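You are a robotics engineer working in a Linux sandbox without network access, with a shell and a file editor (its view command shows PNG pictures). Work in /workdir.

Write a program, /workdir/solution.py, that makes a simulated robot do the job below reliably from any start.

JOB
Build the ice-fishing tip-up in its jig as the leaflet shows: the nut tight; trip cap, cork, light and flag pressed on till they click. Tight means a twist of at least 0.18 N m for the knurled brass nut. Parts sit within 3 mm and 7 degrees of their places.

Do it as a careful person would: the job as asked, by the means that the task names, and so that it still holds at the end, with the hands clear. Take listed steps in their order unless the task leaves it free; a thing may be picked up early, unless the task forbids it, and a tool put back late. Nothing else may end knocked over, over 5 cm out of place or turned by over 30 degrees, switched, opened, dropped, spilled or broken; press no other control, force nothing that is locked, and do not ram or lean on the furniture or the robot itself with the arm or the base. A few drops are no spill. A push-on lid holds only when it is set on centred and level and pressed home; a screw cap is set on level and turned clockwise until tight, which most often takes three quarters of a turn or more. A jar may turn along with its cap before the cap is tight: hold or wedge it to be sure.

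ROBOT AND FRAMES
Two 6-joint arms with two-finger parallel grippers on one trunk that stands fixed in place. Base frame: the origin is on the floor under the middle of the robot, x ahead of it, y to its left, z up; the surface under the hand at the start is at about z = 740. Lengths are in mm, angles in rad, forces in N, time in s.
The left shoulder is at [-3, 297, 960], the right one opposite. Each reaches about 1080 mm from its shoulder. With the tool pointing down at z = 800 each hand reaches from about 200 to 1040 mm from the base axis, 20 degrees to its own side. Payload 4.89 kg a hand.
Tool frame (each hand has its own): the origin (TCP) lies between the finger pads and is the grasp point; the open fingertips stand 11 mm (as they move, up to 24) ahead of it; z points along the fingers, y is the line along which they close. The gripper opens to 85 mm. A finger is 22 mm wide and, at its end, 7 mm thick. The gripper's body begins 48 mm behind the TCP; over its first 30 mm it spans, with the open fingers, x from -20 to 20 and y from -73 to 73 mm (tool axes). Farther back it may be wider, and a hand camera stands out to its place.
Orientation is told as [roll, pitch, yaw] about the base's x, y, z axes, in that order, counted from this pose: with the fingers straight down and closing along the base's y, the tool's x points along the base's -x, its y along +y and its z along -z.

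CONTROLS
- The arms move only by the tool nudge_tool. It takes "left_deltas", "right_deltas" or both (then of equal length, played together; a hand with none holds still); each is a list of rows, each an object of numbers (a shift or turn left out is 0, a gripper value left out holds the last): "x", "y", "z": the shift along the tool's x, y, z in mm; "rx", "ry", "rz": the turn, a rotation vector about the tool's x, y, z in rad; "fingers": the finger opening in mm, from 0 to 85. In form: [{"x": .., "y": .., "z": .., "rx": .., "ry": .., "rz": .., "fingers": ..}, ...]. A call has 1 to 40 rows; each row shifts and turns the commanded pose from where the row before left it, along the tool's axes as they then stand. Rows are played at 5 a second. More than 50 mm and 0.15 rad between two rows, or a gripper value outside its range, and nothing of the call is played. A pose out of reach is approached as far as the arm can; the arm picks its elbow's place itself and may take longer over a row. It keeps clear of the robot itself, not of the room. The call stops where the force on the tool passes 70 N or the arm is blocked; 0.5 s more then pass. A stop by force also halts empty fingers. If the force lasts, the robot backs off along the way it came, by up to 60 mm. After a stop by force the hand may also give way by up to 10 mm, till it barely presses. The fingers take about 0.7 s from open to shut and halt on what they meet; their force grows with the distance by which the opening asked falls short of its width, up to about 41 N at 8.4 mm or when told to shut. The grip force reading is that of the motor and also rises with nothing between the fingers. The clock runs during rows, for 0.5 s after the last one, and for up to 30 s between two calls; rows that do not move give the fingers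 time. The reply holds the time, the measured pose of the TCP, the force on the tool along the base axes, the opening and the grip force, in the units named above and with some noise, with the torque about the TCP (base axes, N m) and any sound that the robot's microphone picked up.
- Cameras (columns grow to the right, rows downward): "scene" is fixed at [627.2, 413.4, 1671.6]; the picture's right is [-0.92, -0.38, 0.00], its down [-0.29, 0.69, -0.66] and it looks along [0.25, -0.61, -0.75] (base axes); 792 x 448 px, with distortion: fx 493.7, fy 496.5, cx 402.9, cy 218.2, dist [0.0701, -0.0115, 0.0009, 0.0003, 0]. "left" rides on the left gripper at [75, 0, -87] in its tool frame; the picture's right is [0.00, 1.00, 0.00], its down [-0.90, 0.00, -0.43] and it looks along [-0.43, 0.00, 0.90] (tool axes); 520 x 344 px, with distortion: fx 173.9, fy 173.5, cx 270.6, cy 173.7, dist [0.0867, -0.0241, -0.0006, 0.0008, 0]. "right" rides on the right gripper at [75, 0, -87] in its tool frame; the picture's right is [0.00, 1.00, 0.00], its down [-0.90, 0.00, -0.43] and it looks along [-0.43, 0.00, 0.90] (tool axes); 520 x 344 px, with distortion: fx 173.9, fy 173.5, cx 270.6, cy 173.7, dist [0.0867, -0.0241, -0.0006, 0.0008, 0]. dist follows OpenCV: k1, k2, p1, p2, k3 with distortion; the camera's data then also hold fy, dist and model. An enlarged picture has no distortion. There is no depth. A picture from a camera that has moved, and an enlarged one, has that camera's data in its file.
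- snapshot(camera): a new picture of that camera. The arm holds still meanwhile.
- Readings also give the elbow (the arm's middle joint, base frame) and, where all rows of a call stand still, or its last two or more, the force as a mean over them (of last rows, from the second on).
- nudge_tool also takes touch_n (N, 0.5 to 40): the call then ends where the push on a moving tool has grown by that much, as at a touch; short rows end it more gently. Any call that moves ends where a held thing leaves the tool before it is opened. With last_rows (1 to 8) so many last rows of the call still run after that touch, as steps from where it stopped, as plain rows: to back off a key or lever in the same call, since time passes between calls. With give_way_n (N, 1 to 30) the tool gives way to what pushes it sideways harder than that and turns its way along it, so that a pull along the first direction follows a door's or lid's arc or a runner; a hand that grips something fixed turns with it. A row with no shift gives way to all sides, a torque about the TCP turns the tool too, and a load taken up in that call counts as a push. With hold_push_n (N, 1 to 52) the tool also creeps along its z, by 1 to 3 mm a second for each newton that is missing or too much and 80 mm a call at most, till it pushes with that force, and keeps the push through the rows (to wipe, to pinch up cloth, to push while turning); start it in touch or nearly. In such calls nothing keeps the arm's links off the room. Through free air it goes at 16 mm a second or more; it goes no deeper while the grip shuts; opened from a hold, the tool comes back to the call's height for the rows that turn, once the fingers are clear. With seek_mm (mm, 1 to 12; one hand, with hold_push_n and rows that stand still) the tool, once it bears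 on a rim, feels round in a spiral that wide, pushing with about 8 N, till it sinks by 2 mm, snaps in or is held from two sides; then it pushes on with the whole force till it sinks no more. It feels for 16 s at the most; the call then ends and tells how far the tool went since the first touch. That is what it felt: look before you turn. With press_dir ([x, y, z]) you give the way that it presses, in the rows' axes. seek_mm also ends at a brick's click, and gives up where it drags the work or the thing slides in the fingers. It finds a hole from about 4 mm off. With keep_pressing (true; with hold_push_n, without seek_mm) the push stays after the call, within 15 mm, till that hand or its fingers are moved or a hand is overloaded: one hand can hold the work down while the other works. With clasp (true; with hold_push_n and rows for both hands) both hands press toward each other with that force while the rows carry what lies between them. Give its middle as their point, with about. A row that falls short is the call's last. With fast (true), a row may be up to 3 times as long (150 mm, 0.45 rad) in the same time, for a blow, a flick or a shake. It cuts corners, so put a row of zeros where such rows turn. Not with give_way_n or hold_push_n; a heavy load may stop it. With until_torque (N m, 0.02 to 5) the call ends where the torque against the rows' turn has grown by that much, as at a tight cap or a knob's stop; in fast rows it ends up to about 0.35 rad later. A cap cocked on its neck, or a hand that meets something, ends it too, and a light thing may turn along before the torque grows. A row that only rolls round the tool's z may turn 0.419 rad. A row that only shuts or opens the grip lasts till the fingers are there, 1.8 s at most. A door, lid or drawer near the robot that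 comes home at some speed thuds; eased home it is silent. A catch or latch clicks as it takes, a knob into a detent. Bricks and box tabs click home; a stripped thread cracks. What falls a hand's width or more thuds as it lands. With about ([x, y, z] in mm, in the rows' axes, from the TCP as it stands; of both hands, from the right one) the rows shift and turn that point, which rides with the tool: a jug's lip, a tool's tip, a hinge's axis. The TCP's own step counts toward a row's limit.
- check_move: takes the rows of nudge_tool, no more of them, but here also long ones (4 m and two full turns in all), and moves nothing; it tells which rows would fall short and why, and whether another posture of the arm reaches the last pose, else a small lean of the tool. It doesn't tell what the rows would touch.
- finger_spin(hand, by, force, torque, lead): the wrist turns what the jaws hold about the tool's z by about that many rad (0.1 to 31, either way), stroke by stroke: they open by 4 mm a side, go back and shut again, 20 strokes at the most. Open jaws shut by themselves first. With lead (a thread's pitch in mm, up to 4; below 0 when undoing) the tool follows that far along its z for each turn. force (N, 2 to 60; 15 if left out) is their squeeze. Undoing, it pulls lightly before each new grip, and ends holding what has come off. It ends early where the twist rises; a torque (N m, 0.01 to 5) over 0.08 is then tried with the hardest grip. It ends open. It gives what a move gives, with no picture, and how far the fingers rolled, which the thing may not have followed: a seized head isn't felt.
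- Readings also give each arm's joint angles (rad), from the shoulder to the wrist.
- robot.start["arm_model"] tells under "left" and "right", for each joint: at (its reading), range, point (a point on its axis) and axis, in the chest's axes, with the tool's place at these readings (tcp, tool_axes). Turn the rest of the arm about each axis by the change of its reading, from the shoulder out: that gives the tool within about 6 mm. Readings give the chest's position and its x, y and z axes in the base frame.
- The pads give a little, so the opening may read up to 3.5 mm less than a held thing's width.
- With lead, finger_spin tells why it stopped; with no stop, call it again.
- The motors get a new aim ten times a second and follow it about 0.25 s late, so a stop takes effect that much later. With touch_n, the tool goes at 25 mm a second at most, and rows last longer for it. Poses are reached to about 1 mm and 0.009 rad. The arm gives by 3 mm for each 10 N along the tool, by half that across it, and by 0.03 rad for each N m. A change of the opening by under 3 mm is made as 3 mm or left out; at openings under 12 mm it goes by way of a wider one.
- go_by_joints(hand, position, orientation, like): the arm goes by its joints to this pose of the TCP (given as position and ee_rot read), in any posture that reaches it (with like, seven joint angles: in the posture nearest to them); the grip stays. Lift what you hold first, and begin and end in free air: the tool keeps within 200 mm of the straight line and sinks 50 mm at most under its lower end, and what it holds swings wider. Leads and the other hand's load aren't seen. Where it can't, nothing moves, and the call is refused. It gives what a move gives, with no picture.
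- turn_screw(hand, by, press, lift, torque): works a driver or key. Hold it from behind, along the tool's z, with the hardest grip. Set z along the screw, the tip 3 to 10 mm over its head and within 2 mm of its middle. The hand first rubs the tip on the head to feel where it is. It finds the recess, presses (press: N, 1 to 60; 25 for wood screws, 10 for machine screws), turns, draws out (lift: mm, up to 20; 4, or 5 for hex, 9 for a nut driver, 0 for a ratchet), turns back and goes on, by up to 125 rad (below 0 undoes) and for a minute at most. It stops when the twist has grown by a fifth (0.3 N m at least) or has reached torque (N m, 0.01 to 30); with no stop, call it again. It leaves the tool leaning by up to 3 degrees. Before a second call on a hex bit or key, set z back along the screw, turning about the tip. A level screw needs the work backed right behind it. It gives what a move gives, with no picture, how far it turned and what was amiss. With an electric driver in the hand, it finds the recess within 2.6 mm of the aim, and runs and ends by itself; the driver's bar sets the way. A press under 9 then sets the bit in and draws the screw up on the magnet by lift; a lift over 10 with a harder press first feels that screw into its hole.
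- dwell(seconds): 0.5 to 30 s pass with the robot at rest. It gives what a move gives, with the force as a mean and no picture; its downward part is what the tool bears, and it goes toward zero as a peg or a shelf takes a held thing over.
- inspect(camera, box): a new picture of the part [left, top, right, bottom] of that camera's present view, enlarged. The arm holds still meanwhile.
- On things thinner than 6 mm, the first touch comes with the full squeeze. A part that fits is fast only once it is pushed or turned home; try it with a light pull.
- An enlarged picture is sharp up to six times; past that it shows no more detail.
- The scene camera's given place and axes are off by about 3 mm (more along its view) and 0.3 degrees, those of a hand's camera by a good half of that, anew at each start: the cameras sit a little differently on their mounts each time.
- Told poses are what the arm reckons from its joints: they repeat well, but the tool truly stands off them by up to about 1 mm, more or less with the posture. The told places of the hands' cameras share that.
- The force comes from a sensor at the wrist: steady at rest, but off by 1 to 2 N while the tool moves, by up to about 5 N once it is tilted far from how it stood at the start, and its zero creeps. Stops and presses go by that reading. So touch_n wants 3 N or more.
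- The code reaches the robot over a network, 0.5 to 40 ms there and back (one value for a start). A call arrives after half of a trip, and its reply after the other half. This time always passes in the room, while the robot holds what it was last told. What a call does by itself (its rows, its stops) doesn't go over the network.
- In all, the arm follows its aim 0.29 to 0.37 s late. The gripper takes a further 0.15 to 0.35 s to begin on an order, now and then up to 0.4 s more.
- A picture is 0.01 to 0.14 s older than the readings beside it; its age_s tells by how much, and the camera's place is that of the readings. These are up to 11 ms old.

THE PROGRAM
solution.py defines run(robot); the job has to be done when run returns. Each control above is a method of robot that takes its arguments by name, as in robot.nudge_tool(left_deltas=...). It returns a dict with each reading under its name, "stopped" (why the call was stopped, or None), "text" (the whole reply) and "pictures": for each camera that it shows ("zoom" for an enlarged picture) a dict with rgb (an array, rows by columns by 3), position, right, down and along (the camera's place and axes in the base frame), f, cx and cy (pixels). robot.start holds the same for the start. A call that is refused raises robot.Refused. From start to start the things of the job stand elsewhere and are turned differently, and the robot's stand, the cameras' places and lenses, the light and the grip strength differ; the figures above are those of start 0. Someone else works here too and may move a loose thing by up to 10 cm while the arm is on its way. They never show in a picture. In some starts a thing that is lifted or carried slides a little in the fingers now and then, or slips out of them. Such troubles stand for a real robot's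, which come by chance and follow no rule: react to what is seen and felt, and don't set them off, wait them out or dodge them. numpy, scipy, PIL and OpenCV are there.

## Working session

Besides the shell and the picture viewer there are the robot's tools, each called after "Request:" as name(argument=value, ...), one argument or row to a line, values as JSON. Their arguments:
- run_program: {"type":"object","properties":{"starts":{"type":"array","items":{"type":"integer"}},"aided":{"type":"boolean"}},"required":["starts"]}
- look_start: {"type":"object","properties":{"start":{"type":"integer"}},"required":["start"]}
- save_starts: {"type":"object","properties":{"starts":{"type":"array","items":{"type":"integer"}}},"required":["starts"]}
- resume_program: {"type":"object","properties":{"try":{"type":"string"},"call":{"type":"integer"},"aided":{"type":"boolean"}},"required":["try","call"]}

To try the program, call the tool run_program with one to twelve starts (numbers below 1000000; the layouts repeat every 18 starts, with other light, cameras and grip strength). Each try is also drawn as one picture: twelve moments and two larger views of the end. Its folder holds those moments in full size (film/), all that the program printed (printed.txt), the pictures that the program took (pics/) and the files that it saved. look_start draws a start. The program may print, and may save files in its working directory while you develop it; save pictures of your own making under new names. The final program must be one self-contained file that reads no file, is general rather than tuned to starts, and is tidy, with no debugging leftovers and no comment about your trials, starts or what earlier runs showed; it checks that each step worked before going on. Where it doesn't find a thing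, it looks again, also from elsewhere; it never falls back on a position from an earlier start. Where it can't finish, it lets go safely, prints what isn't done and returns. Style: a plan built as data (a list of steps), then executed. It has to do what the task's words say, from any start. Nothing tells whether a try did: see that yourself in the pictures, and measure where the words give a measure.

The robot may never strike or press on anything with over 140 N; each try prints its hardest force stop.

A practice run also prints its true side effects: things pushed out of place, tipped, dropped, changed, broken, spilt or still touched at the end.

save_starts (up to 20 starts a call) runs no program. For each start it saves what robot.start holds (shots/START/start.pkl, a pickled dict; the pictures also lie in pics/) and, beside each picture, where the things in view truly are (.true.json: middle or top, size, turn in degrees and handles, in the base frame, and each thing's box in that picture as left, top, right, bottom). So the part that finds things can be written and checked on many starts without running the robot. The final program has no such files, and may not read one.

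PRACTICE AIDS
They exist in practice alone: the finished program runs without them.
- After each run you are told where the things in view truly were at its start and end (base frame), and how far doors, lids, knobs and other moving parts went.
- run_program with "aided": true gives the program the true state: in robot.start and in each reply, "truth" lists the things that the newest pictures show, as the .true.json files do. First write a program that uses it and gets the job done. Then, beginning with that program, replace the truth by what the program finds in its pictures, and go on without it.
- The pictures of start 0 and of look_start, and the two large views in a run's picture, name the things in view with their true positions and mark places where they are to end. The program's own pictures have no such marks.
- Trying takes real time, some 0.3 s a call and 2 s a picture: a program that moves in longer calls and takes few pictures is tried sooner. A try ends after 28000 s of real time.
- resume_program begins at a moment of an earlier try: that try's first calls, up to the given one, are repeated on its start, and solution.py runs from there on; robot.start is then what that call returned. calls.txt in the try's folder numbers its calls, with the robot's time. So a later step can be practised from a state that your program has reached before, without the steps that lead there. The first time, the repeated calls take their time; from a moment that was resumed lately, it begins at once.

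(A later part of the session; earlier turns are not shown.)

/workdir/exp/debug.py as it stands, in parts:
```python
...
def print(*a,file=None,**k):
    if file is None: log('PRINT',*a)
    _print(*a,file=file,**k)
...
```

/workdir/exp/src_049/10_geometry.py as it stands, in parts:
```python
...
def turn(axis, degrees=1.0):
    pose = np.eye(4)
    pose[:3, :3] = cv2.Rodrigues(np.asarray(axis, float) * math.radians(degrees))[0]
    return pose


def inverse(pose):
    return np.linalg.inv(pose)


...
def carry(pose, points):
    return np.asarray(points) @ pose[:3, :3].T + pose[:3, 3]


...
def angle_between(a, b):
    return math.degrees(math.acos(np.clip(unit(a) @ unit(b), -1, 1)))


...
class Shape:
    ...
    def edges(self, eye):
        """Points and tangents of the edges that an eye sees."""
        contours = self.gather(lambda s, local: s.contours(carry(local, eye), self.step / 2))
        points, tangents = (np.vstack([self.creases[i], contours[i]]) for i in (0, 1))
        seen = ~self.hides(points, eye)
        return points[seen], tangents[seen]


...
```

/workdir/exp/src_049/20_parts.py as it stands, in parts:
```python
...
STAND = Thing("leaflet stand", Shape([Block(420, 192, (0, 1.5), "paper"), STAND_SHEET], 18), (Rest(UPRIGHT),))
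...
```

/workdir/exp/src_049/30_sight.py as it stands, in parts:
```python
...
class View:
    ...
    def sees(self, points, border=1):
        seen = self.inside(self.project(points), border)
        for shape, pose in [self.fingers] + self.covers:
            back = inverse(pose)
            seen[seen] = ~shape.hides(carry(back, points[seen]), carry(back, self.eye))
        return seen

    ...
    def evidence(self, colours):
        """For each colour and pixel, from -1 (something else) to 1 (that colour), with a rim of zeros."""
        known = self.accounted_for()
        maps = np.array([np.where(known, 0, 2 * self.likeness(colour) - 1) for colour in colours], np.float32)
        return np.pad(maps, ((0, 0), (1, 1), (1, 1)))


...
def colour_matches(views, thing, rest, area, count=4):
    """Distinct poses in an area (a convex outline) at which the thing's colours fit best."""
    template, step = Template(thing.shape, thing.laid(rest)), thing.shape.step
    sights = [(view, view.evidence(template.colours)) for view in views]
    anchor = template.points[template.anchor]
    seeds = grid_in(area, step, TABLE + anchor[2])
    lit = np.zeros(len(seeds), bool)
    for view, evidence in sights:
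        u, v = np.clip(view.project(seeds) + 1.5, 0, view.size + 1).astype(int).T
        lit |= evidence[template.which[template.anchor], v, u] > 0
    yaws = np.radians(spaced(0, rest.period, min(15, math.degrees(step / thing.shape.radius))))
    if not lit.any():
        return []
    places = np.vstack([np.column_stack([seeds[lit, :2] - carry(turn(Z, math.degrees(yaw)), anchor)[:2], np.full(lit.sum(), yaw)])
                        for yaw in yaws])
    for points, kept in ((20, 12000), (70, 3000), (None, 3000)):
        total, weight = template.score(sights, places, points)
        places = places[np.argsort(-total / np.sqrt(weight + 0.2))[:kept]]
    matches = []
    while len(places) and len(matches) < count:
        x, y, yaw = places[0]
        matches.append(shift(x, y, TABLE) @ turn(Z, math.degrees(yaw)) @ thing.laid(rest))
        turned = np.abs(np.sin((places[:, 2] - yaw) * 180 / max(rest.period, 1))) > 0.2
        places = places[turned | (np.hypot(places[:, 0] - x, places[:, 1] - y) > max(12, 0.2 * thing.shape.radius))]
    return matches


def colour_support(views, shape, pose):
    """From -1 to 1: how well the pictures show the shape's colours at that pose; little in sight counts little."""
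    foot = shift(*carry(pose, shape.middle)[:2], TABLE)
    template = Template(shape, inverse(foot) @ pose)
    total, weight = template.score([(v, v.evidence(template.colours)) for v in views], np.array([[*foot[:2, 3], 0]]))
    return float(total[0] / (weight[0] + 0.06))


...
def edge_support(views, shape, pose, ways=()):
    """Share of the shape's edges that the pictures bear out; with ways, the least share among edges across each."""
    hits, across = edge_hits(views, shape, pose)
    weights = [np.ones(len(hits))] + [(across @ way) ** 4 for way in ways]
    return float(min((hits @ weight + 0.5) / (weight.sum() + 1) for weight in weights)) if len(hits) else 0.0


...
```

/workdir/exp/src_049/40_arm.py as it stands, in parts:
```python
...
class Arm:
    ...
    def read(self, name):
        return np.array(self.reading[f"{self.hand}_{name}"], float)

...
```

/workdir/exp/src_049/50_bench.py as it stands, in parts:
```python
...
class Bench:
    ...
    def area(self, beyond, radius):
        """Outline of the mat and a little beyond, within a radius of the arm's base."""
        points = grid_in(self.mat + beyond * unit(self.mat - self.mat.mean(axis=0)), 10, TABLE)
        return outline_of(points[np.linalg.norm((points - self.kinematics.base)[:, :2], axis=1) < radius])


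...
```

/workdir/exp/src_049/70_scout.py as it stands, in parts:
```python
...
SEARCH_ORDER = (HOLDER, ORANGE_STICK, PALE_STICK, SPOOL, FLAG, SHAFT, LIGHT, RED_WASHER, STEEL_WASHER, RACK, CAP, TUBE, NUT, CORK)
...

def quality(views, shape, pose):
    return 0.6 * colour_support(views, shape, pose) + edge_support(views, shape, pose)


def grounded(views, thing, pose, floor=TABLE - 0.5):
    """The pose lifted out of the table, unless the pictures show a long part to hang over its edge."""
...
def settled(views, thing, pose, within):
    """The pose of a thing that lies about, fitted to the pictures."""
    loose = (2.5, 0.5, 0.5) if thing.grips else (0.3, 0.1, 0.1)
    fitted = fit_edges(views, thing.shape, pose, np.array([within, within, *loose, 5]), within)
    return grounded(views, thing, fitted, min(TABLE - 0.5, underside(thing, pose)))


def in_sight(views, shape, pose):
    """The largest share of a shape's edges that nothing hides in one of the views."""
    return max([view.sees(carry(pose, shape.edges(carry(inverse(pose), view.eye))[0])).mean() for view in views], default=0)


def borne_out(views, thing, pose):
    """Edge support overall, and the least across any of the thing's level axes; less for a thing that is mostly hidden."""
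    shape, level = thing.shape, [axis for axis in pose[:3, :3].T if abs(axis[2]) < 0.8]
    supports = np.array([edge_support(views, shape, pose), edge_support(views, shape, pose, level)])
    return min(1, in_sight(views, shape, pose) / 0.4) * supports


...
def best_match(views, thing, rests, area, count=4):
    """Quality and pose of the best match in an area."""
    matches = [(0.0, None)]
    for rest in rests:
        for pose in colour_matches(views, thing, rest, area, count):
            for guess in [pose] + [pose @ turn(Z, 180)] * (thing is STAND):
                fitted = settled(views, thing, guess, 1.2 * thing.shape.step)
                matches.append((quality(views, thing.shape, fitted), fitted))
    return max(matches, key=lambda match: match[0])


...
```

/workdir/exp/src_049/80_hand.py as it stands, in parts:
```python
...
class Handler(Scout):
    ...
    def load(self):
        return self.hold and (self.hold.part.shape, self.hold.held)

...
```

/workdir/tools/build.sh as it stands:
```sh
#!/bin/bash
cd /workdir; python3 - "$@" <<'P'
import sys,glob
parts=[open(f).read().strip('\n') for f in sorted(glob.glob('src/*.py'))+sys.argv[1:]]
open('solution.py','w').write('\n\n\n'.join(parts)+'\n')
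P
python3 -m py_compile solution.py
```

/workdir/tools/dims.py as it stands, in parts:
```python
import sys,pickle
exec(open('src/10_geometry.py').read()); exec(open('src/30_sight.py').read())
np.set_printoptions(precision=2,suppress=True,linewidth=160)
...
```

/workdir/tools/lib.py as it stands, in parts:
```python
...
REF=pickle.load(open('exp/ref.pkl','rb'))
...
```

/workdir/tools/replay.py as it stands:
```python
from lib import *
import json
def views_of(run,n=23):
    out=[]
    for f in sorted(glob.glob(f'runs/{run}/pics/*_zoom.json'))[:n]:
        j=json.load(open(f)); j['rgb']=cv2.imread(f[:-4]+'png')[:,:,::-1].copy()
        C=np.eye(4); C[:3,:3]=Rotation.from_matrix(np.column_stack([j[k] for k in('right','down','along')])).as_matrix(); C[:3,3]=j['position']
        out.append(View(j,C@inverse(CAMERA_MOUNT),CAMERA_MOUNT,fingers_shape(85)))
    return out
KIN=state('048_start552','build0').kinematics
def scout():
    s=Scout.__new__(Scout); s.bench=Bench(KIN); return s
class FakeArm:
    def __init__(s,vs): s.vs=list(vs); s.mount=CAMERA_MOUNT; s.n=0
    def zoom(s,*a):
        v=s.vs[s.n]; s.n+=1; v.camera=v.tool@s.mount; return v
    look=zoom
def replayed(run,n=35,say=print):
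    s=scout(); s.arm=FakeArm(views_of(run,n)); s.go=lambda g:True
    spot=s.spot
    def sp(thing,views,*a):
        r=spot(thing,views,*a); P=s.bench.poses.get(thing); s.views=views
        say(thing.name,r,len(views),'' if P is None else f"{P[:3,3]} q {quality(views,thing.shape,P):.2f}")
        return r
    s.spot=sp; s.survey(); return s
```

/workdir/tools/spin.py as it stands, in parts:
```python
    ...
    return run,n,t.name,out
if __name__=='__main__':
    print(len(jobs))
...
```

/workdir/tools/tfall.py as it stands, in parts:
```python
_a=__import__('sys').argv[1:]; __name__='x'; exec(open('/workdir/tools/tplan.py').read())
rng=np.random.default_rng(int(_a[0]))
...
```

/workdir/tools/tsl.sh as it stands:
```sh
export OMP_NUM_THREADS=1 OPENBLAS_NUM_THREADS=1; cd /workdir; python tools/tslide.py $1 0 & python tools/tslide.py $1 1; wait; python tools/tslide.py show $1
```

```bash
cd /workdir && python3 - <<'E'
import re
def sub(f,a,b):
    s=open(f).read(); assert s.count(a)==1,(f,a,s.count(a)); open(f,'w').write(s.replace(a,b))
sub('src/70_scout.py','''    """Quality and pose of the best match in an area."""
    matches = [(0.0, None)]
    for rest in rests:
        for pose in colour_matches(views, thing, rest, area, count):
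            for guess in [pose] + [pose @ turn(Z, 180)] * (thing is STAND):
                fitted = settled(views, thing, guess, 1.2 * thing.shape.step)
                matches.append((quality(views, thing.shape, fitted), fitted))
    return max(matches, key=lambda match: match[0])
''','''    """Quality and pose of the best match in an area. A stand's colour places it only roughly, and either way round."""
    guesses = [pose for rest in rests for pose in colour_matches(views, thing, rest, area, count)]
    if thing is STAND:
        guesses = [settled(views, thing, guess @ turn(Z, yaw), 55) for guess in guesses for yaw in (0, 180)]
    fits = [settled(views, thing, guess, 1.2 * thing.shape.step) for guess in guesses]
    return max([(0.0, None)] + [(quality(views, thing.shape, fit), fit) for fit in fits], key=lambda match: match[0])
''')
sub('src/70_scout.py','''def quality(views, shape, pose):
    return 0.6 * colour_support(views, shape, pose) + edge_support(views, shape, pose)


''','')
sub('src/70_scout.py','''def in_sight(views, shape, pose):
    """The largest share of a shape's edges that nothing hides in one of the views."""
    return max([view.sees(carry(pose, shape.edges(carry(inverse(pose), view.eye))[0])).mean() for view in views], default=0)
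''','''def in_sight(views, shape, pose):
    """From 0 to 1: whether enough of a shape's edges to judge by are unhidden in one of the views."""
    shares = [view.sees(carry(pose, shape.edges(carry(inverse(pose), view.eye))[0])).mean() for view in views]
    return min(1, max(shares, default=0) / 0.4)


def quality(views, shape, pose):
    return in_sight(views, shape, pose) * (0.6 * colour_support(views, shape, pose) + edge_support(views, shape, pose))
''')
sub('src/70_scout.py','''    return min(1, in_sight(views, shape, pose) / 0.4) * supports''','''    return in_sight(views, shape, pose) * supports''')
sub('src/30_sight.py','''        lit |= evidence[template.which[template.anchor], v, u] > 0
''','''        alike = ~lit & (evidence[template.which[template.anchor], v, u] > 0)
        lit[alike] = view.sees(seeds[alike] + 2 * Z)
''')
E
grep -n "in_sight\|quality(" src/*.py; grep -n "def hides" -A22 src/10_geometry.py; ls shots | head -30; ls shots/0 shots/0/pics 2>/dev/null; python3 -c "
import pickle;r=pickle.load(open('exp/ref.pkl','rb'));print(type(r),list(r)[:3] if isinstance(r,dict) else len(r));x=r[15];print({k:(v[:3,3].round() if hasattr(v,'shape') else v) for k,v in x.items()})"
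```

```text
src/70_scout.py:33:def in_sight(views, shape, pose):
src/70_scout.py:39:def quality(views, shape, pose):
src/70_scout.py:40:    return in_sight(views, shape, pose) * (0.6 * colour_support(views, shape, pose) + edge_support(views, shape, pose))
src/70_scout.py:47:    return in_sight(views, shape, pose) * supports
src/70_scout.py:91:    return max([(0.0, None)] + [(quality(views, thing.shape, fit), fit) for fit in fits], key=lambda match: match[0])
src/70_scout.py:336:            if pose is None or quality(self.without(views, thing), thing.shape, pose) < LIKELY:
src/80_hand.py:79:        if in_sight(last, part.shape, pose) > 0.15 and edge_support(last, part.shape, settled(last, part, pose, 2.5)) < SEEN:
224:    def hides(self, points, eye, shrink=0.35):
225-        """Which points the shape covers for an eye; all in the shape's frame."""
226-        hidden = np.zeros(len(points), bool)
227-        rays = eye - points
228-        share = np.clip(((self.middle - points) * rays).sum(axis=1) / (rays ** 2).sum(axis=1), 0, 1)
229-        if not (np.linalg.norm(points + share[:, None] * rays - self.middle, axis=1) < self.radius).any():
230-            return hidden
231-        for solid, local in zip(self.solids, self.local):
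232-            start = carry(local, points)
233-            near, far = solid.crossing(start, carry(local, eye) - start, shrink)
234-            hidden |= np.maximum(near, 1e-3) < np.minimum(far, 1)
235-        return hidden
236-
237-    def gather(self, pieces_of):
238-        """Points, their directions and their solids' numbers, over all solids."""
239-        pieces = [(carry(s.pose, p), d @ s.pose[:3, :3].T, np.full(len(p), i))
240-                  for i, s in enumerate(self.solids) for p, d in pieces_of(s, self.local[i])]
241-        pieces.append((np.empty((0, 3)), np.empty((0, 3)), np.empty(0, int)))
242-        return [np.concatenate(column) for column in zip(*pieces)]
243-
244-    @cached_property
245-    def creases(self):
246-        return self.gather(lambda s, _: s.creases(self.step / 2))
0
1
10
1000
1001
11
12
13
14
15
16
17
18
19
2
25
3
4
5
6
7
8
9
shots/0:
pics
start.pkl

shots/0/pics:
000_left.json
000_left.png
000_left.true.json
000_right.json
000_right.png
000_right.true.json
000_scene.json
000_scene.png
000_scene.true.json
<class 'dict'> [0, 1, 2]
{'poses': {'jig': array([[ 9.99993143e-01,  3.70028928e-03,  1.45000053e-04,
         8.90291709e+02],
       [-3.70028774e-03,  9.99993154e-01, -1.08646711e-05,
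        -2.36285719e+02],
       [-1.45039262e-04,  1.03280547e-05,  9.99999989e-01,
         7.39964288e+02],
       [ 0.00000000e+00,  0.00000000e+00,  0.00000000e+00,
         1.00000000e+00]]), 'shaft holder': array([[ 1.96091378e-03, -9.99998069e-01,  1.29624109e-04,
         9.10190390e+02],
       [ 9.99998067e-01,  1.96089472e-03, -1.46983804e-04,
        -5.36917317e+02],
       [ 1.46729341e-04,  1.29912081e-04,  9.99999981e-01,
         7.39986046e+02],
       [ 0.00000000e+00,  0.00000000e+00,  0.00000000e+00,
         1.00000000e+00]]), 'washer rack': array([[ 1.99606411e-03, -9.99997993e-01,  1.73106502e-04,
         8.70406245e+02],
       [ 9.99998007e-01,  1.99605626e-03, -4.55154271e-05,
         3.55008496e+01],
       [ 4.51698054e-05,  1.73197009e-04,  9.99999984e-01,
         7.39937216e+02],
       [ 0.00000000e+00,  0.00000000e+00,  0.00000000e+00,
         1.00000000e+00]]), 'tip-up leaflet': array([[-1.90520087e-01,  9.81683295e-01,  7.66617640e-05,
         1.09695427e+03],
       [-9.81683296e-01, -1.90520090e-01,  3.82320093e-05,
         3.28640266e+01],
       [ 5.21373310e-05, -6.79736074e-05,  9.99999996e-01,
         7.40019585e+02],
       [ 0.00000000e+00,  0.00000000e+00,  0.00000000e+00,
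         1.00000000e+00]]), 'carburetor leaflet': array([[ 1.57649416e-03, -9.99998740e-01,  1.83863834e-04,
         1.13140323e+03],
       [ 9.99998704e-01,  1.57643421e-03, -3.25783999e-04,
        -4.76949094e+02],
       [ 3.25493739e-04,  1.84377192e-04,  9.99999930e-01,
         7.40034480e+02],
       [ 0.00000000e+00,  0.00000000e+00,  0.00000000e+00,
         1.00000000e+00]]), 'spool shaft': array([[-1.28037062e-03,  9.99988992e-01, -4.51393149e-03,
         9.10458471e+02],
       [-9.99998993e-01, -1.28312233e-03, -6.06760353e-04,
        -4.61205668e+02],
       [-6.12545600e-04,  4.51315006e-03,  9.99989628e-01,
         7.45536072e+02],
       [ 0.00000000e+00,  0.00000000e+00,  0.00000000e+00,
         1.00000000e+00]]), 'line spool': array([[ 9.98627268e-01, -5.22804017e-02, -3.21531810e-03,
         9.76644824e+02],
       [ 5.22827866e-02,  9.98632100e-01,  6.62149741e-04,
        -3.16079528e+02],
       [ 3.17630242e-03, -8.29346577e-04,  9.99994612e-01,
         7.40256526e+02],
       [ 0.00000000e+00,  0.00000000e+00,  0.00000000e+00,
         1.00000000e+00]]), 'red drag washer': array([[ 2.17695415e-05,  9.99999995e-01, -9.55053647e-05,
         8.70913858e+02],
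       [-9.99999976e-01,  2.17485952e-05, -2.19315749e-04,
         8.72201040e+00],
       [-2.19313671e-04,  9.55101368e-05,  9.99999971e-01,
         7.53571788e+02],
       [ 0.00000000e+00,  0.00000000e+00,  0.00000000e+00,
         1.00000000e+00]]), 'black guide tube': array([[-9.20510066e-01, -3.90718154e-01, -7.36378307e-04,
         8.26411764e+02],
       [ 3.90718835e-01, -9.20508889e-01, -1.47582289e-03,
        -4.71847213e+02],
       [-1.01211980e-04, -1.64622670e-03,  9.99998640e-01,
         7.39524219e+02],
       [ 0.00000000e+00,  0.00000000e+00,  0.00000000e+00,
         1.00000000e+00]]), 'pale cross stick': array([[ 9.65022656e-02,  9.95322665e-01,  4.48384759e-03,
         7.33854088e+02],
       [-9.95331207e-01,  9.65091054e-02, -1.33444785e-03,
        -2.21978024e+02],
       [-1.76093831e-03, -4.33413620e-03,  9.99989057e-01,
         7.40044856e+02],
       [ 0.00000000e+00,  0.00000000e+00,  0.00000000e+00,
         1.00000000e+00]]), 'orange flag stick': array([[ 2.60442736e-02, -9.99623155e-01, -8.67436036e-03,
         7.98665667e+02],
       [ 9.99660479e-01,  2.60501329e-02, -5.63159420e-04,
         4.92776661e+01],
       [ 7.88915436e-04, -8.65674816e-03,  9.99962218e-01,
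         7.39578438e+02],
       [ 0.00000000e+00,  0.00000000e+00,  0.00000000e+00,
         1.00000000e+00]]), 'steel top washer': array([[ 1.63909989e-05,  1.00000000e+00, -1.07696030e-05,
         8.70864756e+02],
       [-9.99999925e-01,  1.63868178e-05, -3.88117549e-04,
         6.37551548e+01],
       [-3.88117372e-04,  1.07759639e-05,  9.99999925e-01,
         7.53534991e+02],
       [ 0.00000000e+00,  0.00000000e+00,  0.00000000e+00,
         1.00000000e+00]]), 'knurled brass nut': array([[ 4.84824003e-01, -8.74611656e-01,  3.69963890e-04,
         1.00088154e+03],
       [ 8.74611669e-01,  4.84823759e-01, -5.93058505e-04,
        -5.98635473e+02],
       [ 3.39328597e-04,  6.11103734e-04,  9.99999756e-01,
         7.39674535e+02],
       [ 0.00000000e+00,  0.00000000e+00,  0.00000000e+00,
         1.00000000e+00]]), 'black trip cap': array([[ 9.36968825e-01, -3.49412843e-01,  2.91707347e-04,
         6.56815283e+02],
       [ 3.49412951e-01,  9.36968698e-01, -4.99566636e-04,
        -1.52163898e+02],
       [-9.87656543e-05,  5.70004689e-04,  9.99999833e-01,
         7.39931489e+02],
       [ 0.00000000e+00,  0.00000000e+00,  0.00000000e+00,
         1.00000000e+00]]), 'hook cork': array([[ 8.32845884e-02,  8.87824591e-01,  4.52582780e-01,
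         8.30297596e+02],
       [-1.59969870e-01,  4.60181904e-01, -8.73293912e-01,
        -5.16524672e+02],
       [-9.83602215e-01,  3.32315340e-04,  1.80351245e-01,
         7.46903315e+02],
       [ 0.00000000e+00,  0.00000000e+00,  0.00000000e+00,
         1.00000000e+00]]), 'green strike light': array([[-9.55408909e-03, -6.26558454e-01,  7.79315869e-01,
         9.32291315e+02],
       [-7.17287374e-03,  7.79374331e-01,  6.26517520e-01,
        -5.26032947e+02],
       [-9.99928632e-01,  3.95869868e-04, -1.19404365e-02,
         7.48515640e+02],
       [ 0.00000000e+00,  0.00000000e+00,  0.00000000e+00,
         1.00000000e+00]]), 'red signal flag': array([[ 9.79715887e-01,  1.18607595e-01, -1.61520954e-01,
         9.68085220e+02],
       [-1.55674609e-01, -5.70655141e-02, -9.86158681e-01,
        -5.60438860e+02],
       [-1.26183185e-01,  9.91300038e-01, -3.74437999e-02,
         7.51638927e+02],
       [ 0.00000000e+00,  0.00000000e+00,  0.00000000e+00,
         1.00000000e+00]])}, 'mount': array([ 77.,   2., -88.])}
```

```bash
cd /workdir && sed -i 's/if in_sight(last, part.shape, pose) > 0.15 and/if in_sight(last, part.shape, pose) > 0.375 and/' src/80_hand.py && sed -n 70,84p src/80_hand.py && cat > /tmp/b2.py <<'E'
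import os; os.environ['OMP_NUM_THREADS']=os.environ['OPENBLAS_NUM_THREADS']='1'
import sys; sys.path.insert(0,'/workdir/tools')
import replay
from replay import *
import lib
cv2.setNumThreads(1)
from multiprocessing import Pool
MO=lib.mat_outline
def job(a):
    run,dx=a; lib.mat_outline=lambda *x:MO(*x)+dx
    k=int(run.split('start')[1])%18; ref=REF[k]['poses']; t=time.time(); q={}
    def say(n,r,nv,txt):
        if nv<=15: q[n]=float(txt.split('q ')[1]) if r else None
    try: s=replayed(run,35,say)
    except Exception as e: return f'{k:2d} {run} {dx} EXC {e!r}'
    out=[]
    for n in ('tip-up leaflet','carburetor leaflet'):
        d=min([np.linalg.norm((p-ref[n])[:2,3])+angle_between(p[:3,0],ref[n][:3,0]) for p in s.bench.stands],default=999)
        if d>10: out.append(f'{n} {d:.0f}')
    if len(s.bench.stands)!=2: out.append(f'{len(s.bench.stands)} stands')
    for th in SEARCH_ORDER:
        if q.get(th.name) is None: out.append('miss:'+th.name.split()[-1])
        P=s.bench.poses.get(th)
        if P is not None and (d:=np.linalg.norm(carry(P-ref[th.name],th.shape.middle)))>7: out.append(f'{th.name} off {d:.0f} q{q.get(th.name)}')
    return f"{k:2d} {run} {dx} minq {min(v for v in q.values() if v):.2f} "+'; '.join(out)+f' {time.time()-t:.0f}s'
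if __name__=='__main__':
    jobs=eval(sys.argv[1])
    with Pool(2) as p:
        for r in p.imap(job,jobs,1): print(r,flush=True)
E
time python3 /tmp/b2.py "[('051_start627',d) for d in (0,3,5,9)]+[(r[5:],0) for r in sorted(glob.glob('runs/050_*')) if '627' not in r]"
```

```text
    def take(self, part, transfer, views, fitted=True):
        """Grasp and lift a loose part that the views show; fitted asks for its exact pose in the hand."""
        arm, pose = self.arm, self.bench.poses[part]
        self.set_fingers(transfer.opening)
        self.bench = replace(self.bench, failures=self.bench.failures + (transfer.tool_at(pose),))
        self.travel(transfer.tool_at(pose, HOVER))
        last = self.without([arm.look(carry(pose, part.shape.hull))], part)
        pose = self.refined(views + last, part, pose, 2.5)
        if in_sight(last, part.shape, pose) > 0.375 and edge_support(last, part.shape, settled(last, part, pose, 2.5)) < SEEN:
            raise Trouble(f"the {part.name} has moved")
        self.note(part, pose)
        self.grasp(part, transfer)
        if fitted:
            self.learn_hold()
15 051_start627 0 minq 0.85 miss:light 51s
15 051_start627 3 minq 0.80  52s
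15 051_start627 5 minq 0.80  50s
15 051_start627 9 minq 0.85 miss:light 54s
12 050_start624 0 minq 0.90 miss:light; miss:rack 52s
13 050_start625 0 minq 0.89  46s
14 050_start626 0 minq 0.88  45s
16 050_start628 0 minq 0.84  47s
17 050_start629 0 minq 0.87 miss:rack 53s
 0 050_start630 0 minq 0.88  45s
 1 050_start631 0 minq 0.83 miss:flag 55s
 2 050_start632 0 minq 0.86  45s
 3 050_start633 0 minq 0.89  45s
 4 050_start634 0 minq 0.80  56s
 5 050_start635 0 minq 0.89  46s
real	6m27.288s
user	12m12.895s
sys	0m3.110s
```

```bash
cd /workdir && bash tools/build.sh && diff exp/solution_049.py solution.py; python3 -m pyflakes solution.py 2>/dev/null | head; cp solution.py exp/solution_052.py; rm -rf exp/src_052; cp -r src exp/src_052
```

```text
649c649,650
<         lit |= evidence[template.which[template.anchor], v, u] > 0
---
>         alike = ~lit & (evidence[template.which[template.anchor], v, u] > 0)
>         lit[alike] = view.sees(seeds[alike] + 2 * Z)
1550,1553d1550
< def quality(views, shape, pose):
<     return 0.6 * colour_support(views, shape, pose) + edge_support(views, shape, pose)
< 
< 
1570,1571c1567,1573
<     """The largest share of a shape's edges that nothing hides in one of the views."""
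<     return max([view.sees(carry(pose, shape.edges(carry(inverse(pose), view.eye))[0])).mean() for view in views], default=0)
---
>     """From 0 to 1: whether enough of a shape's edges to judge by are unhidden in one of the views."""
>     shares = [view.sees(carry(pose, shape.edges(carry(inverse(pose), view.eye))[0])).mean() for view in views]
>     return min(1, max(shares, default=0) / 0.4)
> 
> 
> def quality(views, shape, pose):
>     return in_sight(views, shape, pose) * (0.6 * colour_support(views, shape, pose) + edge_support(views, shape, pose))
1578c1580
<     return min(1, in_sight(views, shape, pose) / 0.4) * supports
---
>     return in_sight(views, shape, pose) * supports
1617,1624c1619,1624
<     """Quality and pose of the best match in an area."""
<     matches = [(0.0, None)]
<     for rest in rests:
<         for pose in colour_matches(views, thing, rest, area, count):
<             for guess in [pose] + [pose @ turn(Z, 180)] * (thing is STAND):
<                 fitted = settled(views, thing, guess, 1.2 * thing.shape.step)
<                 matches.append((quality(views, thing.shape, fitted), fitted))
<     return max(matches, key=lambda match: match[0])
---
>     """Quality and pose of the best match in an area. A stand's colour places it only roughly, and either way round."""
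>     guesses = [pose for rest in rests for pose in colour_matches(views, thing, rest, area, count)]
>     if thing is STAND:
>         guesses = [settled(views, thing, guess @ turn(Z, yaw), 55) for guess in guesses for yaw in (0, 180)]
>     fits = [settled(views, thing, guess, 1.2 * thing.shape.step) for guess in guesses]
>     return max([(0.0, None)] + [(quality(views, thing.shape, fit), fit) for fit in fits], key=lambda match: match[0])
1951c1951
<         if in_sight(last, part.shape, pose) > 0.15 and edge_support(last, part.shape, settled(last, part, pose, 2.5)) < SEEN:
---
>         if in_sight(last, part.shape, pose) > 0.375 and edge_support(last, part.shape, settled(last, part, pose, 2.5)) < SEEN:
```

Request:
run_program(
  starts=[627,636,637,638,639,640,641,642,643,644,645,646],
)

```text
start 627: the program ran to its end; ended at 1116 s after 453 calls; force stops 0; side effects: none; picture: runs/052_start627/film.png
truly, at the start (base frame, mm): spool shaft middle [910.0, -460.0, 824.0], turned -90.0 degrees; line spool middle [976.0, -315.0, 758.0], turned 3.0 degrees; red drag washer middle [870.0, 10.0, 756.0], turned -90.0 degrees; black guide tube middle [826.0, -471.0, 758.0], turned 157.0 degrees; pale cross stick middle [734.0, -221.0, 750.0], turned -84.0 degrees; orange flag stick middle [798.0, 50.0, 750.0], turned 89.0 degrees; steel top washer middle [870.0, 65.0, 756.0], turned -90.0 degrees; knurled brass nut middle [1001.0, -597.0, 747.0], turned 61.0 degrees; black trip cap middle [656.0, -151.0, 749.0], turned 21.0 degrees; red signal flag middle [978.0, -624.0, 746.0], turned -9.0 degrees; green strike light middle [951.0, -509.0, 749.0], turned 39.0 degrees; hook cork middle [839.0, -531.0, 749.0], turned -165.0 degrees
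truly, at the end (base frame, mm): spool shaft middle [890.0, -235.0, 825.0], turned -93.0 degrees; line spool middle [891.0, -235.0, 793.0], turned 31.0 degrees; red drag washer middle [891.0, -234.0, 813.0], turned 144.0 degrees; black guide tube middle [890.0, -235.0, 833.0], turned -176.0 degrees; pale cross stick middle [890.0, -235.0, 861.0], turned 90.0 degrees; orange flag stick middle [890.0, -235.0, 861.0], turned -180.0 degrees; steel top washer middle [890.0, -235.0, 873.0], turned 166.0 degrees; knurled brass nut middle [891.0, -235.0, 882.0], turned 80.0 degrees; black trip cap middle [891.0, -235.0, 904.0], turned 0.0 degrees; red signal flag middle [766.0, -236.0, 922.0], turned -178.0 degrees; green strike light middle [995.0, -234.0, 881.0], turned 179.0 degrees; hook cork middle [952.0, -234.0, 875.0], turned -152.0 degrees
The tip-up is built.

start 636: the program ran to its end; ended at 4472 s after 680 calls; force stops 0; side effects: none; picture: runs/052_start636/film.png
truly, at the start (base frame, mm): spool shaft middle [910.0, -460.0, 824.0], turned -90.0 degrees; line spool middle [977.0, -455.0, 758.0], turned 70.0 degrees; red drag washer middle [870.0, 10.0, 756.0], turned -90.0 degrees; black guide tube middle [644.0, -475.0, 758.0], turned -150.0 degrees; pale cross stick middle [868.0, -81.0, 750.0], turned -174.0 degrees; orange flag stick middle [765.0, 88.0, 750.0], turned 108.0 degrees; steel top washer middle [870.0, 65.0, 756.0], turned -90.0 degrees; knurled brass nut middle [984.0, -641.0, 747.0], turned 33.0 degrees; black trip cap middle [783.0, -296.0, 749.0], turned -167.0 degrees; red signal flag middle [953.0, -671.0, 746.0], turned -160.0 degrees; green strike light middle [799.0, -678.0, 749.0], turned -50.0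 degrees; hook cork middle [872.0, -299.0, 754.0], turned -178.0 degrees
truly, at the end (base frame, mm): spool shaft middle [890.0, -235.0, 824.0], turned -92.0 degrees; line spool middle [891.0, -235.0, 793.0], turned 98.0 degrees; red drag washer middle [890.0, -236.0, 813.0], turned -153.0 degrees; black guide tube middle [890.0, -235.0, 833.0], turned -123.0 degrees; pale cross stick middle [891.0, -235.0, 861.0], turned -90.0 degrees; orange flag stick middle [891.0, -235.0, 861.0], turned 178.0 degrees; steel top washer middle [891.0, -236.0, 873.0], turned 46.0 degrees; knurled brass nut middle [891.0, -236.0, 882.0], turned -105.0 degrees; black trip cap middle [783.0, -296.0, 749.0], turned -167.0 degrees; red signal flag middle [953.0, -671.0, 747.0], turned -160.0 degrees; green strike light middle [799.0, -678.0, 749.0], turned -50.0 degrees; hook cork middle [787.0, -382.0, 749.0], turned 22.0 degrees
Setback: the part has slipped out on the way.
Setback: the part has slipped out on the way.
Setback: the part has slipped out on the way.
Giving up: the knurled brass nut can't be put in place.
Not done: knurled brass nut, black trip cap, hook cork, green strike light, red signal flag.

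start 637: the program ran to its end; ended at 1170 s after 481 calls; force stops 0; side effects: none; picture: runs/052_start637/film.png
truly, at the start (base frame, mm): spool shaft middle [969.0, -318.0, 824.0], turned -45.0 degrees; line spool middle [879.0, -131.0, 758.0], turned -12.0 degrees; red drag washer middle [608.0, -14.0, 756.0], turned -45.0 degrees; black guide tube middle [611.0, -325.0, 758.0], turned -37.0 degrees; pale cross stick middle [440.0, -21.0, 750.0], turned -51.0 degrees; orange flag stick middle [679.0, -160.0, 750.0], turned -81.0 degrees; steel top washer middle [579.0, 14.0, 756.0], turned -43.0 degrees; knurled brass nut middle [1009.0, -456.0, 747.0], turned 48.0 degrees; black trip cap middle [946.0, -263.0, 749.0], turned 13.0 degrees; red signal flag middle [896.0, -503.0, 746.0], turned 112.0 degrees; green strike light middle [1078.0, -483.0, 749.0], turned -107.0 degrees; hook cork middle [856.0, -357.0, 749.0], turned -166.0 degrees; tip-up leaflet middle [756.0, 157.0, 873.0], turned -47.0 degrees
truly, at the end (base frame, mm): line spool middle [796.0, -173.0, 793.0], turned 135.0 degrees; red drag washer middle [796.0, -174.0, 813.0], turned 4.0 degrees; black guide tube middle [796.0, -174.0, 833.0], turned -26.0 degrees; pale cross stick middle [796.0, -173.0, 861.0], turned -45.0 degrees; orange flag stick middle [796.0, -173.0, 861.0], turned -135.0 degrees; steel top washer middle [796.0, -173.0, 873.0], turned 26.0 degrees; knurled brass nut middle [795.0, -173.0, 882.0], turned 21.0 degrees; black trip cap middle [795.0, -173.0, 904.0], turned 46.0 degrees; red signal flag middle [708.0, -262.0, 921.0], turned -133.0 degrees; green strike light middle [870.0, -99.0, 881.0], turned 125.0 degrees; hook cork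 middle [840.0, -129.0, 875.0], turned -121.0 degrees
Setback: there is no free way for the arm.
The tip-up is built.

start 638: the program ran to its end; ended at 1163 s after 426 calls; force stops 0; side effects: none; picture: runs/052_start638/film.png
truly, at the start (base frame, mm): spool shaft middle [910.0, -460.0, 824.0], turned -90.0 degrees; line spool middle [789.0, -154.0, 758.0], turned 142.0 degrees; red drag washer middle [870.0, 10.0, 756.0], turned -90.0 degrees; black guide tube middle [693.0, -399.0, 758.0], turned -24.0 degrees; pale cross stick middle [692.0, 13.0, 750.0], turned -99.0 degrees; orange flag stick middle [803.0, 77.0, 750.0], turned 98.0 degrees; steel top washer middle [870.0, 65.0, 756.0], turned -90.0 degrees; knurled brass nut middle [846.0, -651.0, 747.0], turned -170.0 degrees; black trip cap middle [975.0, -248.0, 749.0], turned -170.0 degrees; red signal flag middle [938.0, -687.0, 746.0], turned 131.0 degrees; green strike light middle [643.0, -538.0, 749.0], turned -65.0 degrees; hook cork middle [698.0, -305.0, 749.0], turned -155.0 degrees
truly, at the end (base frame, mm): spool shaft middle [890.0, -235.0, 825.0], turned -93.0 degrees; line spool middle [890.0, -235.0, 793.0], turned -41.0 degrees; red drag washer middle [890.0, -235.0, 813.0], turned -156.0 degrees; black guide tube middle [889.0, -235.0, 833.0], turned 2.0 degrees; pale cross stick middle [890.0, -235.0, 861.0], turned 90.0 degrees; orange flag stick middle [890.0, -235.0, 861.0], turned 180.0 degrees; steel top washer middle [890.0, -235.0, 873.0], turned 180.0 degrees; knurled brass nut middle [890.0, -235.0, 882.0], turned 176.0 degrees; black trip cap middle [889.0, -235.0, 904.0], turned -179.0 degrees; red signal flag middle [765.0, -235.0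, 921.0], turned -178.0 degrees; green strike light middle [995.0, -235.0, 882.0], turned 179.0 degrees; hook cork middle [952.0, -235.0, 875.0], turned -175.0 degrees
The tip-up is built.

start 639: the program ran to its end; ended at 1025 s after 377 calls; force stops 0; side effects: none; picture: runs/052_start639/film.png
truly, at the start (base frame, mm): spool shaft middle [910.0, -460.0, 824.0], turned -90.0 degrees; line spool middle [792.0, -639.0, 758.0], turned -168.0 degrees; red drag washer middle [870.0, 10.0, 756.0], turned -90.0 degrees; black guide tube middle [787.0, -458.0, 758.0], turned 163.0 degrees; pale cross stick middle [759.0, 148.0, 750.0], turned 64.0 degrees; orange flag stick middle [757.0, -140.0, 750.0], turned -101.0 degrees; steel top washer middle [870.0, 65.0, 756.0], turned -90.0 degrees; knurled brass nut middle [701.0, -408.0, 747.0], turned -134.0 degrees; black trip cap middle [851.0, -476.0, 749.0], turned -76.0 degrees; red signal flag middle [889.0, -700.0, 746.0], turned -6.0 degrees; green strike light middle [797.0, -356.0, 749.0], turned 162.0 degrees; hook cork middle [986.0, -640.0, 749.0], turned -176.0 degrees
truly, at the end (base frame, mm): spool shaft middle [890.0, -235.0, 825.0], turned -91.0 degrees; line spool middle [890.0, -235.0, 793.0], turned 11.0 degrees; red drag washer middle [890.0, -235.0, 813.0], turned -170.0 degrees; black guide tube middle [890.0, -235.0, 833.0], turned -170.0 degrees; pale cross stick middle [890.0, -235.0, 861.0], turned 90.0 degrees; orange flag stick middle [890.0, -235.0, 861.0], turned 180.0 degrees; steel top washer middle [890.0, -235.0, 873.0], turned -157.0 degrees; knurled brass nut middle [890.0, -235.0, 882.0], turned -86.0 degrees; black trip cap middle [890.0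, -235.0, 904.0], turned -2.0 degrees; red signal flag middle [765.0, -235.0, 921.0], turned -180.0 degrees; green strike light middle [995.0, -235.0, 881.0], turned -151.0 degrees; hook cork middle [952.0, -235.0, 875.0], turned -153.0 degrees
The tip-up is built.

start 640: the program ran to its end; ended at 1187 s after 479 calls; force stops 0; side effects: none; picture: runs/052_start640/film.png
truly, at the start (base frame, mm): spool shaft middle [910.0, -460.0, 824.0], turned -90.0 degrees; line spool middle [739.0, -193.0, 758.0], turned -77.0 degrees; red drag washer middle [870.0, 10.0, 756.0], turned -90.0 degrees; black guide tube middle [714.0, -412.0, 758.0], turned -100.0 degrees; pale cross stick middle [673.0, 53.0, 750.0], turned 96.0 degrees; orange flag stick middle [790.0, 139.0, 750.0], turned 95.0 degrees; steel top washer middle [870.0, 65.0, 756.0], turned -90.0 degrees; knurled brass nut middle [758.0, -345.0, 747.0], turned -125.0 degrees; black trip cap middle [814.0, -360.0, 749.0], turned 82.0 degrees; red signal flag middle [1006.0, -545.0, 748.0], turned 92.0 degrees; green strike light middle [791.0, -671.0, 749.0], turned -22.0 degrees; hook cork middle [932.0, -354.0, 749.0], turned -102.0 degrees; tin of beeswax middle [690.0, -850.0, 737.0], turned 0.0 degrees
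truly, at the end (base frame, mm): spool shaft middle [890.0, -235.0, 825.0], turned -92.0 degrees; line spool middle [890.0, -235.0, 793.0], turned 41.0 degrees; red drag washer middle [889.0, -235.0, 813.0], turned -157.0 degrees; black guide tube middle [890.0, -235.0, 833.0], turned -72.0 degrees; pale cross stick middle [890.0, -235.0, 861.0], turned -90.0 degrees; orange flag stick middle [890.0, -236.0, 861.0], turned -180.0 degrees; steel top washer middle [890.0, -236.0, 873.0], turned -180.0 degrees; knurled brass nut middle [890.0, -235.0, 882.0], turned -157.0 degrees; black trip cap middle [890.0, -235.0, 904.0], turned 0.0 degrees; red signal flag middle [765.0, -236.0, 921.0], turned -179.0 degrees; green strike light middle [995.0, -235.0, 881.0], turned 178.0 degrees; hook cork middle [952.0, -235.0, 875.0], turned -115.0 degrees
Setback: there is no free way for the arm.
The tip-up is built.

start 641: the program ran to its end; ended at 1080 s after 434 calls; force stops 0; side effects: none; picture: runs/052_start641/film.png
truly, at the start (base frame, mm): spool shaft middle [910.0, -560.0, 824.0], turned -90.0 degrees; line spool middle [771.0, -512.0, 758.0], turned -163.0 degrees; red drag washer middle [870.0, -90.0, 756.0], turned -90.0 degrees; black guide tube middle [678.0, -545.0, 758.0], turned 133.0 degrees; pale cross stick middle [703.0, -90.0, 750.0], turned -64.0 degrees; orange flag stick middle [941.0, -30.0, 750.0], turned 93.0 degrees; steel top washer middle [870.0, -35.0, 756.0], turned -90.0 degrees; knurled brass nut middle [714.0, -591.0, 747.0], turned 175.0 degrees; black trip cap middle [782.0, -270.0, 749.0], turned -45.0 degrees; red signal flag middle [841.0, -494.0, 746.0], turned -138.0 degrees; green strike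 light middle [751.0, -378.0, 749.0], turned -80.0 degrees; hook cork middle [689.0, -478.0, 749.0], turned -80.0 degrees
truly, at the end (base frame, mm): spool shaft middle [890.0, -335.0, 825.0], turned -92.0 degrees; line spool middle [890.0, -334.0, 793.0], turned 75.0 degrees; red drag washer middle [890.0, -335.0, 813.0], turned -105.0 degrees; black guide tube middle [890.0, -335.0, 833.0], turned 160.0 degrees; pale cross stick middle [890.0, -335.0, 861.0], turned -90.0 degrees; orange flag stick middle [890.0, -335.0, 861.0], turned -180.0 degrees; steel top washer middle [890.0, -335.0, 873.0], turned 166.0 degrees; knurled brass nut middle [890.0, -335.0, 882.0], turned 172.0 degrees; black trip cap middle [890.0, -335.0, 904.0], turned -1.0 degrees; red signal flag middle [765.0, -335.0, 921.0], turned -180.0 degrees; green strike light middle [995.0, -335.0, 881.0], turned 180.0 degrees; hook cork middle [952.0, -335.0, 875.0], turned -159.0 degrees
The tip-up is built.

start 642: the program ran to its end; ended at 1202 s after 474 calls; force stops 0; side effects: none; picture: runs/052_start642/film.png
truly, at the start (base frame, mm): spool shaft middle [910.0, -460.0, 824.0], turned -90.0 degrees; line spool middle [858.0, -679.0, 758.0], turned -139.0 degrees; red drag washer middle [870.0, 10.0, 756.0], turned -90.0 degrees; black guide tube middle [694.0, -262.0, 758.0], turned 168.0 degrees; pale cross stick middle [654.0, 31.0, 750.0], turned -101.0 degrees; orange flag stick middle [759.0, -158.0, 750.0], turned -95.0 degrees; steel top washer middle [870.0, 65.0, 756.0], turned -90.0 degrees; knurled brass nut middle [710.0, -460.0, 747.0], turned 125.0 degrees; black trip cap middle [968.0, -371.0, 749.0], turned -58.0 degrees; red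 signal flag middle [959.0, -592.0, 746.0], turned 167.0 degrees; green strike light middle [879.0, -322.0, 754.0], turned -5.0 degrees; hook cork middle [874.0, -596.0, 749.0], turned -165.0 degrees
truly, at the end (base frame, mm): spool shaft middle [890.0, -235.0, 825.0], turned -93.0 degrees; line spool middle [889.0, -235.0, 793.0], turned -127.0 degrees; red drag washer middle [890.0, -235.0, 813.0], turned -157.0 degrees; black guide tube middle [890.0, -235.0, 833.0], turned 164.0 degrees; pale cross stick middle [890.0, -235.0, 861.0], turned -90.0 degrees; orange flag stick middle [890.0, -235.0, 861.0], turned -180.0 degrees; steel top washer middle [890.0, -235.0, 873.0], turned 180.0 degrees; knurled brass nut middle [889.0, -235.0, 882.0], turned 115.0 degrees; black trip cap middle [889.0, -235.0, 904.0], turned 0.0 degrees; red signal flag middle [765.0, -235.0, 920.0], turned -179.0 degrees; green strike light middle [994.0, -235.0, 882.0], turned -158.0 degrees; hook cork middle [952.0, -235.0, 875.0], turned 170.0 degrees
The tip-up is built.

start 643: the program ran to its end; ended at 997 s after 395 calls; force stops 0; side effects: none; picture: runs/052_start643/film.png
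truly, at the start (base frame, mm): spool shaft middle [910.0, -460.0, 824.0], turned -90.0 degrees; line spool middle [750.0, -497.0, 758.0], turned 88.0 degrees; red drag washer middle [870.0, 10.0, 756.0], turned -90.0 degrees; black guide tube middle [751.0, -343.0, 758.0], turned 116.0 degrees; pale cross stick middle [712.0, 28.0, 750.0], turned -88.0 degrees; orange flag stick middle [798.0, 70.0, 750.0], turned 105.0 degrees; steel top washer middle [870.0, 65.0, 756.0], turned -90.0 degrees; knurled brass nut middle [836.0, -561.0, 747.0], turned 122.0 degrees; black trip cap middle [826.0, -670.0, 749.0], turned 141.0 degrees; red signal flag middle [810.0, -333.0, 749.0], turned -92.0 degrees; green strike light middle [959.0, -506.0, 749.0], turned -64.0 degrees; hook cork middle [822.0, -615.0, 749.0], turned -54.0 degrees
truly, at the end (base frame, mm): spool shaft middle [890.0, -235.0, 825.0], turned -93.0 degrees; line spool middle [890.0, -235.0, 793.0], turned -126.0 degrees; red drag washer middle [890.0, -235.0, 813.0], turned -155.0 degrees; black guide tube middle [890.0, -235.0, 833.0], turned 115.0 degrees; pale cross stick middle [891.0, -235.0, 861.0], turned 90.0 degrees; orange flag stick middle [891.0, -235.0, 861.0], turned 180.0 degrees; steel top washer middle [891.0, -235.0, 873.0], turned 180.0 degrees; knurled brass nut middle [890.0, -235.0, 882.0], turned 135.0 degrees; black trip cap middle [890.0, -235.0, 904.0], turned -180.0 degrees; red signal flag middle [766.0, -235.0, 921.0], turned 180.0 degrees; green strike light middle [996.0, -235.0, 881.0], turned 179.0 degrees; hook cork middle [953.0, -235.0, 875.0], turned 21.0 degrees
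The tip-up is built.

start 644: the program ran to its end; ended at 1171 s after 472 calls; force stops 0; side effects: none; picture: runs/052_start644/film.png
truly, at the start (base frame, mm): spool shaft middle [910.0, -560.0, 824.0], turned -90.0 degrees; line spool middle [811.0, -600.0, 758.0], turned -5.0 degrees; red drag washer middle [870.0, -90.0, 756.0], turned -90.0 degrees; black guide tube middle [650.0, -544.0, 758.0], turned -85.0 degrees; pale cross stick middle [719.0, -113.0, 750.0], turned -120.0 degrees; orange flag stick middle [1030.0, -189.0, 750.0], turned 88.0 degrees; steel top washer middle [870.0, -35.0, 756.0], turned -90.0 degrees; knurled brass nut middle [967.0, -666.0, 747.0], turned -168.0 degrees; black trip cap middle [674.0, -614.0, 749.0], turned -162.0 degrees; red signal flag middle [827.0, -438.0, 748.0], turned 9.0 degrees; green strike light middle [950.0, -557.0, 749.0], turned 57.0 degrees; hook cork middle [843.0, -493.0, 749.0], turned -107.0 degrees
truly, at the end (base frame, mm): spool shaft middle [890.0, -335.0, 825.0], turned -93.0 degrees; line spool middle [890.0, -335.0, 793.0], turned -67.0 degrees; red drag washer middle [890.0, -335.0, 813.0], turned -108.0 degrees; black guide tube middle [890.0, -335.0, 833.0], turned -58.0 degrees; pale cross stick middle [890.0, -335.0, 861.0], turned 90.0 degrees; orange flag stick middle [890.0, -335.0, 861.0], turned -180.0 degrees; steel top washer middle [890.0, -335.0, 873.0], turned 167.0 degrees; knurled brass nut middle [890.0, -335.0, 882.0], turned 160.0 degrees; black trip cap middle [890.0, -335.0, 904.0], turned 180.0 degrees; red signal flag middle [766.0, -336.0, 921.0], turned -178.0 degrees; green strike light middle [995.0, -335.0, 881.0], turned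 177.0 degrees; hook cork middle [952.0, -335.0, 875.0], turned -170.0 degrees
Setback: the knurled brass nut wasn't grasped.
The tip-up is built.

start 645: the program ran to its end; ended at 1926 s after 731 calls; force stops 0; side effects: none; picture: runs/052_start645/film.png
truly, at the start (base frame, mm): spool shaft middle [910.0, -460.0, 824.0], turned -90.0 degrees; line spool middle [976.0, -315.0, 758.0], turned 3.0 degrees; red drag washer middle [870.0, 10.0, 756.0], turned -90.0 degrees; black guide tube middle [826.0, -471.0, 758.0], turned 157.0 degrees; pale cross stick middle [734.0, -221.0, 750.0], turned -84.0 degrees; orange flag stick middle [798.0, 50.0, 750.0], turned 89.0 degrees; steel top washer middle [870.0, 65.0, 756.0], turned -90.0 degrees; knurled brass nut middle [1001.0, -597.0, 747.0], turned 61.0 degrees; black trip cap middle [656.0, -151.0, 749.0], turned 21.0 degrees; red signal flag middle [978.0, -624.0, 746.0], turned -9.0 degrees; green strike light middle [951.0, -509.0, 749.0], turned 39.0 degrees; hook cork middle [839.0, -531.0, 749.0], turned -165.0 degrees
truly, at the end (base frame, mm): spool shaft middle [890.0, -235.0, 825.0], turned -91.0 degrees; line spool middle [890.0, -235.0, 793.0], turned 17.0 degrees; red drag washer middle [891.0, -235.0, 813.0], turned -85.0 degrees; black guide tube middle [890.0, -235.0, 833.0], turned -175.0 degrees; pale cross stick middle [890.0, -235.0, 861.0], turned -90.0 degrees; orange flag stick middle [890.0, -235.0, 861.0], turned 180.0 degrees; steel top washer middle [890.0, -235.0, 873.0], turned -166.0 degrees; knurled brass nut middle [890.0, -235.0, 882.0], turned 116.0 degrees; black trip cap middle [890.0, -235.0, 904.0], turned 0.0 degrees; red signal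 flag middle [766.0, -234.0, 921.0], turned 178.0 degrees; green strike light middle [995.0, -235.0, 881.0], turned -154.0 degrees; hook cork middle [952.0, -235.0, 875.0], turned -79.0 degrees
Setback: the pale cross stick doesn't go in.
The tip-up is built.

start 646: the program ran to its end; ended at 1047 s after 435 calls; force stops 0; side effects: none; picture: runs/052_start646/film.png
truly, at the start (base frame, mm): spool shaft middle [910.0, -510.0, 824.0], turned -90.0 degrees; line spool middle [836.0, -740.0, 758.0], turned -91.0 degrees; red drag washer middle [870.0, -40.0, 756.0], turned -90.0 degrees; black guide tube middle [811.0, -507.0, 758.0], turned -57.0 degrees; pale cross stick middle [683.0, -171.0, 750.0], turned 108.0 degrees; orange flag stick middle [800.0, -250.0, 750.0], turned 104.0 degrees; steel top washer middle [870.0, 17.0, 756.0], turned -86.0 degrees; knurled brass nut middle [673.0, -359.0, 747.0], turned -95.0 degrees; black trip cap middle [670.0, -506.0, 749.0], turned 76.0 degrees; red signal flag middle [823.0, -400.0, 748.0], turned 78.0 degrees; green strike light middle [807.0, -449.0, 749.0], turned -7.0 degrees; hook cork middle [852.0, -574.0, 749.0], turned -66.0 degrees
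truly, at the end (base frame, mm): spool shaft middle [890.0, -285.0, 825.0], turned -93.0 degrees; line spool middle [891.0, -285.0, 793.0], turned -63.0 degrees; red drag washer middle [891.0, -285.0, 813.0], turned -81.0 degrees; black guide tube middle [890.0, -285.0, 833.0], turned -30.0 degrees; pale cross stick middle [891.0, -285.0, 861.0], turned -90.0 degrees; orange flag stick middle [891.0, -285.0, 861.0], turned -180.0 degrees; steel top washer middle [891.0, -285.0, 873.0], turned -156.0 degrees; knurled brass nut middle [890.0, -285.0, 882.0], turned -141.0 degrees; black trip cap middle [890.0, -285.0, 904.0], turned 179.0 degrees; red signal flag middle [766.0, -285.0, 921.0], turned -180.0 degrees; green strike light middle [996.0, -285.0, 881.0], turned 178.0 degrees; hook cork middle [953.0, -285.0, 875.0], turned -171.0 degrees
The tip-up is built.
```

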